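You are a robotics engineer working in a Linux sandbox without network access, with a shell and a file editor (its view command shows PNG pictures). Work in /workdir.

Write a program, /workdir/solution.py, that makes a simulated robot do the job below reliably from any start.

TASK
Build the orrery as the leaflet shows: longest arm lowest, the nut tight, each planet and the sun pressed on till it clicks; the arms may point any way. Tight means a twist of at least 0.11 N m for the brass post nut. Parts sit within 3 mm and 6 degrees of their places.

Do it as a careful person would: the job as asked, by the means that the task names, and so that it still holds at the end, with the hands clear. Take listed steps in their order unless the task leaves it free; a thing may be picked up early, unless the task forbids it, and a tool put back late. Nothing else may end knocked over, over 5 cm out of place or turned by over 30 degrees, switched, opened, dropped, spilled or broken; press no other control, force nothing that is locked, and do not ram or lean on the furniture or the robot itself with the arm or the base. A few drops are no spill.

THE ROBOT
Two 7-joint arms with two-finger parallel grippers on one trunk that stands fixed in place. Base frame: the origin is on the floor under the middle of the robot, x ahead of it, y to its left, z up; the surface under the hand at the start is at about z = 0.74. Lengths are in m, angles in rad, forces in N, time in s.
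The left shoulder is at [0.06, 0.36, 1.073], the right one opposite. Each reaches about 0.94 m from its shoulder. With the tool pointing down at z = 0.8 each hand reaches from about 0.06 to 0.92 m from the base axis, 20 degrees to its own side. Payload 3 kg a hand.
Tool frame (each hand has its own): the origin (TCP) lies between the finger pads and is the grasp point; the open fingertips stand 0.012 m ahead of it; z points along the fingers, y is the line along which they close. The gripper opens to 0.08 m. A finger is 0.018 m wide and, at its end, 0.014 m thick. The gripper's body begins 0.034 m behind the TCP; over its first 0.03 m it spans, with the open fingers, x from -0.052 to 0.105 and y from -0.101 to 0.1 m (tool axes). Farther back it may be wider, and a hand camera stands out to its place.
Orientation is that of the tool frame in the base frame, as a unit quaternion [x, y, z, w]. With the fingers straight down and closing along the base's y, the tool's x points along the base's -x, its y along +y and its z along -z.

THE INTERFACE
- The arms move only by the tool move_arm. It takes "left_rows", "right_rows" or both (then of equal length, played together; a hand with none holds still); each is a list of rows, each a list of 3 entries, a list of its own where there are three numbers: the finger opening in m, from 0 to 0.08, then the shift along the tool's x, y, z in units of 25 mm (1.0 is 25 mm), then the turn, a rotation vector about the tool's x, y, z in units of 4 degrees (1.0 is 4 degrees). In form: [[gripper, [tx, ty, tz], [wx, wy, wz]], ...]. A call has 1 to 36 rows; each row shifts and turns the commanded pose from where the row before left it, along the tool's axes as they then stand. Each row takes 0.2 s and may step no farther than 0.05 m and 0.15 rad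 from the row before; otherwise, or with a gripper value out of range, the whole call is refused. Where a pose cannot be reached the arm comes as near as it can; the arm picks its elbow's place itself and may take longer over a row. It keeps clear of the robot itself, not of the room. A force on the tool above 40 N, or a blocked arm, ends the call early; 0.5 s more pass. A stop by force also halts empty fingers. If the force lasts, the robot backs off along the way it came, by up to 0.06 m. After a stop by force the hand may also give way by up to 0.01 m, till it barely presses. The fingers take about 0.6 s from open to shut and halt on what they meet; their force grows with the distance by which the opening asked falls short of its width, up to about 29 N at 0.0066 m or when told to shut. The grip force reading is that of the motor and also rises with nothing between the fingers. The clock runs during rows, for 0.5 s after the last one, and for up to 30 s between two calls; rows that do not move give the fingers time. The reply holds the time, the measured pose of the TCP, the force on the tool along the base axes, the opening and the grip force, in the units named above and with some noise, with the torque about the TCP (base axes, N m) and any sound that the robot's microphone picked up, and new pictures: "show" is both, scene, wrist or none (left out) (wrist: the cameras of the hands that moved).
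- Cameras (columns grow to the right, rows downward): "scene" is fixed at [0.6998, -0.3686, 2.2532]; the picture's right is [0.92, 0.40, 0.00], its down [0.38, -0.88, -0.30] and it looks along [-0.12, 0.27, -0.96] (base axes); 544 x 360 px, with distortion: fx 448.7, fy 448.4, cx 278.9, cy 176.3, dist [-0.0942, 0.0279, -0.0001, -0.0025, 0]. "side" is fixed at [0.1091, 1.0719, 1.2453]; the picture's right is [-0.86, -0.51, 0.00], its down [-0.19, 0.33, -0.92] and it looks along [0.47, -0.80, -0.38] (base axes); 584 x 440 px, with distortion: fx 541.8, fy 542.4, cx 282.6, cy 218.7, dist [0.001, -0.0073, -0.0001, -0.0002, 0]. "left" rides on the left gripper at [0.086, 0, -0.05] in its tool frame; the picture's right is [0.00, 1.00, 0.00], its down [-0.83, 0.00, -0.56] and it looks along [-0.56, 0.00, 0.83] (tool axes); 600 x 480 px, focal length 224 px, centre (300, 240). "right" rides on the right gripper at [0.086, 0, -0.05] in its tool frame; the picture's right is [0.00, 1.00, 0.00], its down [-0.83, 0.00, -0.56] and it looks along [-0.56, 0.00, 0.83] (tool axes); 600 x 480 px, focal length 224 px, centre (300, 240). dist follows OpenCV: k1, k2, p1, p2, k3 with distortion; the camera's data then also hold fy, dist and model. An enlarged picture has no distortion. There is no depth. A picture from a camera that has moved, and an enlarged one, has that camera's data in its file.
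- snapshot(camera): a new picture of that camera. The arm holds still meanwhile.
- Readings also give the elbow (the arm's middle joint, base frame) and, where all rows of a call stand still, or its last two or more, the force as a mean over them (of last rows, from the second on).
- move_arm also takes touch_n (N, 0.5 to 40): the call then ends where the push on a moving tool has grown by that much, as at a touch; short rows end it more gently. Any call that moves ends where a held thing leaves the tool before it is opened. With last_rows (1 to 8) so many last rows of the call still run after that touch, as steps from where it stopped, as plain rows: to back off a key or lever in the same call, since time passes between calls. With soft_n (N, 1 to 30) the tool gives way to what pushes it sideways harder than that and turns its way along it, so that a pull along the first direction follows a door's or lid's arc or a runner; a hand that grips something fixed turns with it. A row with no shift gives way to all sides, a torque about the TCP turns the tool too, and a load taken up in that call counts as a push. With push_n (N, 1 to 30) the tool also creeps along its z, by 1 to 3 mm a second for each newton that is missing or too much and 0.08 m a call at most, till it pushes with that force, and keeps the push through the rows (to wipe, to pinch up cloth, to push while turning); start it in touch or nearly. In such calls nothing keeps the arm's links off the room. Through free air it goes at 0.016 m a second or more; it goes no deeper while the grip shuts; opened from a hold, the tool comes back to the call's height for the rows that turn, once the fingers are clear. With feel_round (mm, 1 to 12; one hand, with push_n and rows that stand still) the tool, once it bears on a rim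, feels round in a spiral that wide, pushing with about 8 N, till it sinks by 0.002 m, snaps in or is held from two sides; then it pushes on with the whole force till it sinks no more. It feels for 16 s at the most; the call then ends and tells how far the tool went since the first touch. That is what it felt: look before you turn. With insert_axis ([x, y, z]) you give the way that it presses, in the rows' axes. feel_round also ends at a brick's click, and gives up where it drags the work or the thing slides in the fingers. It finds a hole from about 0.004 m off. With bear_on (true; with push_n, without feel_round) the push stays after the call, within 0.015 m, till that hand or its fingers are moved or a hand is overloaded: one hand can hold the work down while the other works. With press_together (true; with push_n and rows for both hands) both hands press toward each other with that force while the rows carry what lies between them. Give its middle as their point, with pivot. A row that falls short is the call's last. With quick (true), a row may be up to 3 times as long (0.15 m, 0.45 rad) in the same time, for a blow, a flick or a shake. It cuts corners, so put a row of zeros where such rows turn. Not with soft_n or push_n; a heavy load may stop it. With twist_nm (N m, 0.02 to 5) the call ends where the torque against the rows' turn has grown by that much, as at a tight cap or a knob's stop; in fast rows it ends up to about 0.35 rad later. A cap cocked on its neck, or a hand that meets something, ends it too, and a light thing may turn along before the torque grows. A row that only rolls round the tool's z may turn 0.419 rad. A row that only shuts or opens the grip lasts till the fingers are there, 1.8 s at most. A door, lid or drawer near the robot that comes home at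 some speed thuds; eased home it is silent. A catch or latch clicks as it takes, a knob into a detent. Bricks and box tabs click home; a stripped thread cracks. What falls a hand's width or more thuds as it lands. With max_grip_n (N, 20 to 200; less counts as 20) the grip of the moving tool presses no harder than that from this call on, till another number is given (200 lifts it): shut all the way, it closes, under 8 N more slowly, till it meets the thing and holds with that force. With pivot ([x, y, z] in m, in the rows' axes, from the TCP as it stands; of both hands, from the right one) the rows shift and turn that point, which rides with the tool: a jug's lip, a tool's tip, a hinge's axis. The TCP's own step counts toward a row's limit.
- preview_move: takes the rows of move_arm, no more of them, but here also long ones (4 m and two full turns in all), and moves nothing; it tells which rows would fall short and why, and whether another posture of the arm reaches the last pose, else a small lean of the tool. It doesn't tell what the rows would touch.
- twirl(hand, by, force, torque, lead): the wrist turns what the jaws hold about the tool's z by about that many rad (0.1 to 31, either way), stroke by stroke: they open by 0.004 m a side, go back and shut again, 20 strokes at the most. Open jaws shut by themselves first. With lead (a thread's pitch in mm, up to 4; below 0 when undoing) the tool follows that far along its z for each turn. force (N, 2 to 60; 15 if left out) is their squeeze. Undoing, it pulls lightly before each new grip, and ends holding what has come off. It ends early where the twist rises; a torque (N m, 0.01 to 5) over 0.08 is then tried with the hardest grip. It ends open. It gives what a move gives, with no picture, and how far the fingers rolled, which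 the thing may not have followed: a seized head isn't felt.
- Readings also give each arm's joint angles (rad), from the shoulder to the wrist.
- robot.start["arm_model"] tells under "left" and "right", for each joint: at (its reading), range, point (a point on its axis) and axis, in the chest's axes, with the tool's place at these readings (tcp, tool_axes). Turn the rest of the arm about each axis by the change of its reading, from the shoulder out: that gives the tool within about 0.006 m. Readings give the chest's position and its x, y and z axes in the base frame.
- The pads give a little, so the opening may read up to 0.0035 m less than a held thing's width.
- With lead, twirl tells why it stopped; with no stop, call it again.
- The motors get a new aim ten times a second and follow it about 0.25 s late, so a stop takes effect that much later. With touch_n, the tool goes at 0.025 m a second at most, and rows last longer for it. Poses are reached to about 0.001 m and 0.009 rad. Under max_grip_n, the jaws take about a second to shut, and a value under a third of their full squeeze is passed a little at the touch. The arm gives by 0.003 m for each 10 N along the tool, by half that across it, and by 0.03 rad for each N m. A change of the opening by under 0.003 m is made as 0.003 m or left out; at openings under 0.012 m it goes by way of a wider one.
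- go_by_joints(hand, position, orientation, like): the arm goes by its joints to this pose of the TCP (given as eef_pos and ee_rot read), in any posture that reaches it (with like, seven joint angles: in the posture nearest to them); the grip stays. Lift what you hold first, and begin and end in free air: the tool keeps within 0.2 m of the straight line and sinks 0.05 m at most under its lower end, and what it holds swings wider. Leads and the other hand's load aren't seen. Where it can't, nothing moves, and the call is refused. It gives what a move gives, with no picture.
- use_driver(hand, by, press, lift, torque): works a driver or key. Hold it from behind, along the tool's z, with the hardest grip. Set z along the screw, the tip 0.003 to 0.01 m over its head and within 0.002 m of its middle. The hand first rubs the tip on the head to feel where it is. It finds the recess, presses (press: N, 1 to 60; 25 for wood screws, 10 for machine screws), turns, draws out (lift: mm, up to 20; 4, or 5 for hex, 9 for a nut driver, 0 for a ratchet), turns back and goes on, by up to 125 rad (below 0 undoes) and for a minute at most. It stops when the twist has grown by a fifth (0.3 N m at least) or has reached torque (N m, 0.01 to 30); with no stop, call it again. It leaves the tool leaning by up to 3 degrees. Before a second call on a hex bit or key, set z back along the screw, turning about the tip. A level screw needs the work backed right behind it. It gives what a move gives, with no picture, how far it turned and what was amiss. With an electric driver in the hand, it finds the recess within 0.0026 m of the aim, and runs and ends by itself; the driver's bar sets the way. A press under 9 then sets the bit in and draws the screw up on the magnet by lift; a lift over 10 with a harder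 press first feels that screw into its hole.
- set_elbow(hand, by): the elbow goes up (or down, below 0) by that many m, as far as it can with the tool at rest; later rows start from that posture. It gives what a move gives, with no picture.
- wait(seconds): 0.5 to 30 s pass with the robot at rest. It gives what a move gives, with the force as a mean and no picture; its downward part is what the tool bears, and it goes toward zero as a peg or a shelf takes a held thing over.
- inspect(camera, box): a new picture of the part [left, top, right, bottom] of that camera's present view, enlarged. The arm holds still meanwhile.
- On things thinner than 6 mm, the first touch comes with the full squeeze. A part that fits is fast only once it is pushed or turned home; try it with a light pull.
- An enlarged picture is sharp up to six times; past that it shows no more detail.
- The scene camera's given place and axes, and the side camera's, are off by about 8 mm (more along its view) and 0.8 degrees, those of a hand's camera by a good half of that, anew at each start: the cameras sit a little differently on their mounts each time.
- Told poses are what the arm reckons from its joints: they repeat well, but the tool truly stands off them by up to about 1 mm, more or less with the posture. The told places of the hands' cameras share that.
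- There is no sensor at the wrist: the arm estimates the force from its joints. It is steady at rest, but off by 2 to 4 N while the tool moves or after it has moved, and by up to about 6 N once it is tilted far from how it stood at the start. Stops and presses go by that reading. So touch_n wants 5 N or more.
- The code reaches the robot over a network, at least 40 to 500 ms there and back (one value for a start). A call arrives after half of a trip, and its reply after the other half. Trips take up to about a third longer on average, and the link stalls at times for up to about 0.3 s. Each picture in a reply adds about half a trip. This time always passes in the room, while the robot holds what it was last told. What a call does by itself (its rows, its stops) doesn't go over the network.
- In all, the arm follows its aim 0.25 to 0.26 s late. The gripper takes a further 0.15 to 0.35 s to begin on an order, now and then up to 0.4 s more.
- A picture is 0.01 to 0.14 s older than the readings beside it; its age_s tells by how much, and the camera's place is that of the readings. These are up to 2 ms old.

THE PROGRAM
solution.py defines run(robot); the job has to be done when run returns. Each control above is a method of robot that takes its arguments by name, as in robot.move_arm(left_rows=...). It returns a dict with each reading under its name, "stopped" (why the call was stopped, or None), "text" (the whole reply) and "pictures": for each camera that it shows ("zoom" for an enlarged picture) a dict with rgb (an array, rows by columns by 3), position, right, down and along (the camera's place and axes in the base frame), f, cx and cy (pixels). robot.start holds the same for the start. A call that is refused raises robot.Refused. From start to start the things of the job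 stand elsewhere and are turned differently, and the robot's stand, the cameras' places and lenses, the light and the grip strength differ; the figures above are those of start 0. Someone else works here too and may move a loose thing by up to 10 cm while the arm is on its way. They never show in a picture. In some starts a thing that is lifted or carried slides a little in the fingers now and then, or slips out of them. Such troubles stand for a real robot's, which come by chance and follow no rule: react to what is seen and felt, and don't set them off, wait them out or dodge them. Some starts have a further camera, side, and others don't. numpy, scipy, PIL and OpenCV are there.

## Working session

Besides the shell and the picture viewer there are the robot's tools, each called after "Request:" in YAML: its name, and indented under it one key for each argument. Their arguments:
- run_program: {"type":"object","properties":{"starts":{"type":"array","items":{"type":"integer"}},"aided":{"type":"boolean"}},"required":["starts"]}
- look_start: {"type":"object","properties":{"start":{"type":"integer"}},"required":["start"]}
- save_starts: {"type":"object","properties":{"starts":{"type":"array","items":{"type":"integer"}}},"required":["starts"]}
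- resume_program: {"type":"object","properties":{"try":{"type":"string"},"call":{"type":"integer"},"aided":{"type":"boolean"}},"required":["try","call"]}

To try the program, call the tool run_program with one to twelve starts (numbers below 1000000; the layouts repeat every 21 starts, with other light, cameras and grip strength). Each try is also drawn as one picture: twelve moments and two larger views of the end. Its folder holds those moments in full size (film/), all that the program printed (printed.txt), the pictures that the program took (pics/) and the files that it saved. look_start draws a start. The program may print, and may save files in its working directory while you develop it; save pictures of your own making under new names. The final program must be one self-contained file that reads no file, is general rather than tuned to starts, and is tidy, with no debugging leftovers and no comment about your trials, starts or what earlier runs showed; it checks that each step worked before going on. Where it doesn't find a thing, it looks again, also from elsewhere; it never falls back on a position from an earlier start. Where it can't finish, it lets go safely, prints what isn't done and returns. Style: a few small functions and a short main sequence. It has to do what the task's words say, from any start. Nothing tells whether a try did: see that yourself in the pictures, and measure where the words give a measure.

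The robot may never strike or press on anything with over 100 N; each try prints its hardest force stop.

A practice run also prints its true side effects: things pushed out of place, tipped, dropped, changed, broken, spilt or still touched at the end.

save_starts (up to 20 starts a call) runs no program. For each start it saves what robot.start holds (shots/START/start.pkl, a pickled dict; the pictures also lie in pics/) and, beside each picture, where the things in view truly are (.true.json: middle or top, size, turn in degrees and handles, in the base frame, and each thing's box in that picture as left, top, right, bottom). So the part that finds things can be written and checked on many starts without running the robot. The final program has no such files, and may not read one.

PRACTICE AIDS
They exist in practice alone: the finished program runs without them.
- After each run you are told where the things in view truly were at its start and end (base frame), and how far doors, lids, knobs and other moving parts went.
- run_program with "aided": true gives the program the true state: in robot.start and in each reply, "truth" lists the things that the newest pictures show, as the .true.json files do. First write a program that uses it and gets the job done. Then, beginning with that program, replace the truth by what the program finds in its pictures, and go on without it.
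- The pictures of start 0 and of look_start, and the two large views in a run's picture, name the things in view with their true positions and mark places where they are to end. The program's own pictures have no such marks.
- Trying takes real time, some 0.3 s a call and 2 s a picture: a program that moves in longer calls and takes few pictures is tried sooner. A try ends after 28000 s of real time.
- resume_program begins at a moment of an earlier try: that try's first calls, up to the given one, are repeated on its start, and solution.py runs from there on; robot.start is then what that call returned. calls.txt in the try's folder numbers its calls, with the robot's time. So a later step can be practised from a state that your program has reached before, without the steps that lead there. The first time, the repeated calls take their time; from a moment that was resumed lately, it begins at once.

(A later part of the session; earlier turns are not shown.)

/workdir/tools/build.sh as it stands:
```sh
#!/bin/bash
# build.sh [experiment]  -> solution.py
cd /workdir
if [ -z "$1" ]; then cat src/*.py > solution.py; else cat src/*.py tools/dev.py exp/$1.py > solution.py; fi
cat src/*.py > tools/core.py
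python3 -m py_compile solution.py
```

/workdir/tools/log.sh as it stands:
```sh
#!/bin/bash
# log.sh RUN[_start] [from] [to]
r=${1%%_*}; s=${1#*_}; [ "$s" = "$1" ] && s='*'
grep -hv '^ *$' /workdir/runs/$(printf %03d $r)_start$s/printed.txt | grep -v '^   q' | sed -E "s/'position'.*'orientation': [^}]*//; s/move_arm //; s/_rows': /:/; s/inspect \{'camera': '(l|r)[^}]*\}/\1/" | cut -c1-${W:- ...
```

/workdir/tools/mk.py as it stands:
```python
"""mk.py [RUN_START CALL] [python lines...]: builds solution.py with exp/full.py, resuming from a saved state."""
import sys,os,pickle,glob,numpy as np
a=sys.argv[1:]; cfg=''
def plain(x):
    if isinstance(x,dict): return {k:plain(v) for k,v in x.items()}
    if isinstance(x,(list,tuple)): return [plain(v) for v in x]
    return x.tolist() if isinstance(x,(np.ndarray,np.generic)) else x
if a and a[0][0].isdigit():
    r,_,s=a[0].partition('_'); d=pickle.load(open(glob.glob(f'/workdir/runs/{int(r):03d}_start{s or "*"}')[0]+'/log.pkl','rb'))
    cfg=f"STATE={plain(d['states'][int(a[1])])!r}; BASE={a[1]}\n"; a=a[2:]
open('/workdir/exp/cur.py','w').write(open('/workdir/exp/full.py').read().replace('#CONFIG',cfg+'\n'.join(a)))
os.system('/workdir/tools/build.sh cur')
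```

```bash
cd /workdir && cat exp/full.py tools/dev.py; cat tools/story.sh
```

```text
def save_state(w):
    return dict(parts={n:(p.pose,p.fitted) for n,p in w.parts.items()},props=[p.pose for p in w.props],corner=w.corner,mount={h.side:h.mount for h in w.hands},cast={h.side:h.cast for h in w.hands})
def load_state(w,d):
    for n,(T,f) in d['parts'].items(): w.parts[n].pose=None if T is None else np.array(T); w.parts[n].fitted=f
    for p,T in zip(w.props,d['props']): p.pose=None if T is None else np.array(T)
    w.corner=np.array(d['corner']); w.room=make_room(*w.corner[:2]); w.unseen=[]
    for h in w.hands: h.mount,h.cast=np.array(d['mount'][h.side]),np.array(d['cast'][h.side])
STATE=None; STEPS=ORDER; BASE=0; EACH=480; AFTER=0
LAST={}
def spy(name,tell):
    f=globals()[name]
    def g(*a,**k):
        r=f(*a,**k); tell(r,*a,**k); return r
    globals()[name]=g
def mm(v,n=1): return np.round(1000*np.asarray(v),n)
def tell_watch(r,w,h,afresh=False):
    _,m,l=offset(w,h.held); print('miss' if not afresh else 'miss*',mm(m-w.joint(h.held).depth*UP,2),round(l,1),'w%.2f'%LAST['match'],mm(w.skew) if afresh else '')
def tell_seat(r,w,p):
    _,m,l=offset(w,p); print('seated','%.4f'%r,mm(m),round(l,1),'w%.2f'%LAST['match'])
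spy('refine',lambda r,*a,**k:LAST.update(match=r[1])); spy('search',lambda r,*a,**k:LAST.update(mark=r[1]))
spy('find_both',lambda r,*a:print('base %.2f'%r)); spy('watch',tell_watch); spy('height_over_seat',tell_seat)
spy('find_held',lambda r,p,*a:print('held',round(angle(axis(r),axis(p.pose)),1),mm(place(r)-place(p.pose))))
spy('look_closely',lambda r,w,p:print('close',p.name,r,'%.2f'%LAST['mark'],np.round(place(p.pose),3),round(angle(axis(p.pose),UP))))
spy('review',lambda r,w:print('dial',np.round(place(w.stand.pose)[:2],4),[round(heading(p.pose[:3,0])) for p in w.parts.values() if p.kind=='arm' and p.fitted]))
spy('find_hole',lambda r,*a:print('hole',r is not None)); spy('lay_down',lambda r,*a:print('LAID'))
spy('swivel',lambda r,w,a,by:print('SWIVELLED',a.name,round(by),r))
spy('nudge',lambda r,w,p:print('NUDGED',p.name))
_put_on=put_on
def put_on(w,h,goal,hold):
    if h.held.kind=='planet' and hold is None: print('SOLO')
    return _put_on(w,h,goal,hold)
#CONFIG
def go(robot):
    w=World(robot); robot.n=BASE; states={}; looks={}
    look=Hand.look
    def keep(h,point,span):
        v=look(h,point,span); looks[robot.pic]=dict(side=h.side,own=(h.joints,h.width),other=(h.other.joints,h.other.width),depth=v.f/v.scale,point=point,state=save_state(w),held=[(k.side,k.held.name,k.grasp) for k in w.hands if k.held]); return v
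    Hand.look=keep
    try:
        if STATE: load_state(w,STATE)
        else: prepare(w); print('STOCK missing',[n for n,p in w.parts.items() if p.pose is None])
        for name in STEPS:
            if w.parts[name].fitted: continue
            states[robot.n]=save_state(w); print('STEP',name,'at call',robot.n); robot.limit=robot.n+EACH+150*(name==ORDER[0])
            build(w,w.parts[name])
        states[robot.n]=save_state(w); print('DONE at call',robot.n); robot.limit=1e9
        if AFTER:
            robot.limit=robot.n+300; w.setbacks=0; by=(1 if place(w.stand.pose)[0]*1000%2<1 else -1)*45
            print('STEP swiveltest at call',robot.n,by)
            swivel(w,w.parts[ORDER[0]],by) or swivel(w,w.parts[ORDER[0]],-by); states[robot.n]=save_state(w); align(w); states[robot.n]=save_state(w)
            inner=w.parts[['mars arm','earth arm','venus arm','jupiter arm','saturn arm'][int(place(w.stand.pose)[1]*1000)%5]]; print('INNER',inner.name)
            swivel(w,inner,15) or swivel(w,inner,-15); states[robot.n]=save_state(w); w.setbacks=2; align(w); states[robot.n]=save_state(w); print('TESTED at call',robot.n)
        robot.limit=1e9; withdraw(w)
    finally:
        import resource; print('RSS',resource.getrusage(0).ru_maxrss//1024,'CPU',round(_time.process_time()))
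        pickle.dump(dict(states=states,looks=looks,start={k:v for k,v in robot.start.items() if k!='pictures'},truth=robot.truth),open('log.pkl','wb'))


# ================= development harness (not part of the final program)
import pickle, time as _time
np.set_printoptions(precision=4, suppress=True, linewidth=170)
class Budget(BaseException): pass
class Spy:
    def __init__(s, robot):
        s._r = robot; s.n = 0; s.limit = 1e9; s.pic = 0; s.start = robot.start; s.Refused = robot.Refused; s.truth = {t['name']: t for t in robot.start.get('truth') or []}; s.t = robot.start['t']; s.cpu = _time.process_time()
    def __getattr__(s, name):
        f = getattr(s._r, name)
        def call(**kw):
            cpu = _time.process_time() - s.cpu; cpu = f'cpu{cpu:.0f}' if cpu > 2 else ''
            s.n += 1
            if s.n > s.limit: raise Budget()
            try: r = f(**kw)
            except s.Refused as e: print(f'#{s.n} REFUSED', name, e, np.round(kw.get('position', 0), 3), np.round(kw.get('like', 0), 2)); raise
            finally: s.cpu = _time.process_time()
            s.t = r.get('t', s.t); s.last = r
            for t in r.get('truth') or []: s.truth[t['name']] = t
            extra = [l for l in r['text'].split('\n') if not l.startswith(('t:', 'left_', 'right_', 'chest', 'left joints', 'right joints', 'truth', 'stops so far')) and 'times; it has' not in l and l.strip()]
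            opts = {k: v for k, v in kw.items() if k not in ('hand', 'position', 'orientation', 'like', 'left_rows', 'right_rows')}
            if name in ('inspect', 'snapshot'):
                s.pic += 1; print(f'#{s.n} pic{s.pic}', kw['camera'], cpu, extra or '')
            elif 'left_eef_pos' in r:
                h = kw.get('hand') or ('left' if 'left_rows' in kw else 'right'); R = Rotation.from_quat(r[h + '_ee_rot']).as_matrix()
                yp = f"y{heading(np.cross(R[:, 1], UP)):.0f} p{np.degrees(np.arctan2(-R[2, 0], -R[2, 2])):.0f}"
                print(f'#{s.n} t={s.t:.0f}', h[0].upper(), name[:4], opts or '', r[h + '_eef_pos'], yp, 'F', np.round(r[h + '_contact_force']).astype(int).tolist(), 'w', r[h + '_gripper_width'], cpu, extra or '')
            else: print(f'#{s.n}', name, opts, extra)
            return r
        return call
    def true(s, name):
        return next(t for n, t in s.truth.items() if name in n)
def quiet(): print(' ' * 2100)
def run(robot):
    try: go(Spy(robot))
    except (Failed, robot.Refused, Budget) as e: print('FAILED', repr(e))
    except Exception:
        import traceback; print('CRASH', traceback.format_exc()[-900:])
    finally: quiet()
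#!/bin/bash
# story.sh RUN_START : steps, setbacks, sounds and stops only
W=360 /workdir/tools/log.sh $1 | sed -E "s/\['stops so far[^]]*\]//; s/, 'stops so far[^']*'//" | grep -v " twir " | grep "^STEP\|^Trying\|^SOLO\|^NUDGED\|^SWIVELLED\|^LAID\|^STOCK\|^FAILED\|^CRASH\|^DONE\|^RSS\|heard\|stopped\|REFUSED" | grep -v "heard: snap'" | sed -E "s/^#([0-9]+).* ([LR]) (go_b|move|twir).*\[.(heard: [a-z, ]*|stopped).*/@\1\2 \4/; s/^STEP (.*) at call /|\1 /; s/Trying again: /!/; s/heard: //; s/^#([0-9]+) REFUSED.*/@\1 refused/; s/ the / /g; s/!the /!/; s/ in fingers//" | uniq -c | sed -E 's/^ *1 //; s/^ *([0-9]+) /\1x /' | tr '\n' ' '; echo
```

```bash
cd /workdir && python3 tools/mk.py && rm -rf /tmp/src_066 && cp -r src /tmp/src_066 && tail -5 solution.py && grep -n "AFTER" solution.py | head
```

```text
            swivel(w,inner,15) or swivel(w,inner,-15); states[robot.n]=save_state(w); w.setbacks=2; align(w); states[robot.n]=save_state(w); print('TESTED at call',robot.n)
        robot.limit=1e9; withdraw(w)
    finally:
        import resource; print('RSS',resource.getrusage(0).ru_maxrss//1024,'CPU',round(_time.process_time()))
        pickle.dump(dict(states=states,looks=looks,start={k:v for k,v in robot.start.items() if k!='pictures'},truth=robot.truth),open('log.pkl','wb'))
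2228:STATE=None; STEPS=ORDER; BASE=0; EACH=480; AFTER=0
2267:        if AFTER:
```

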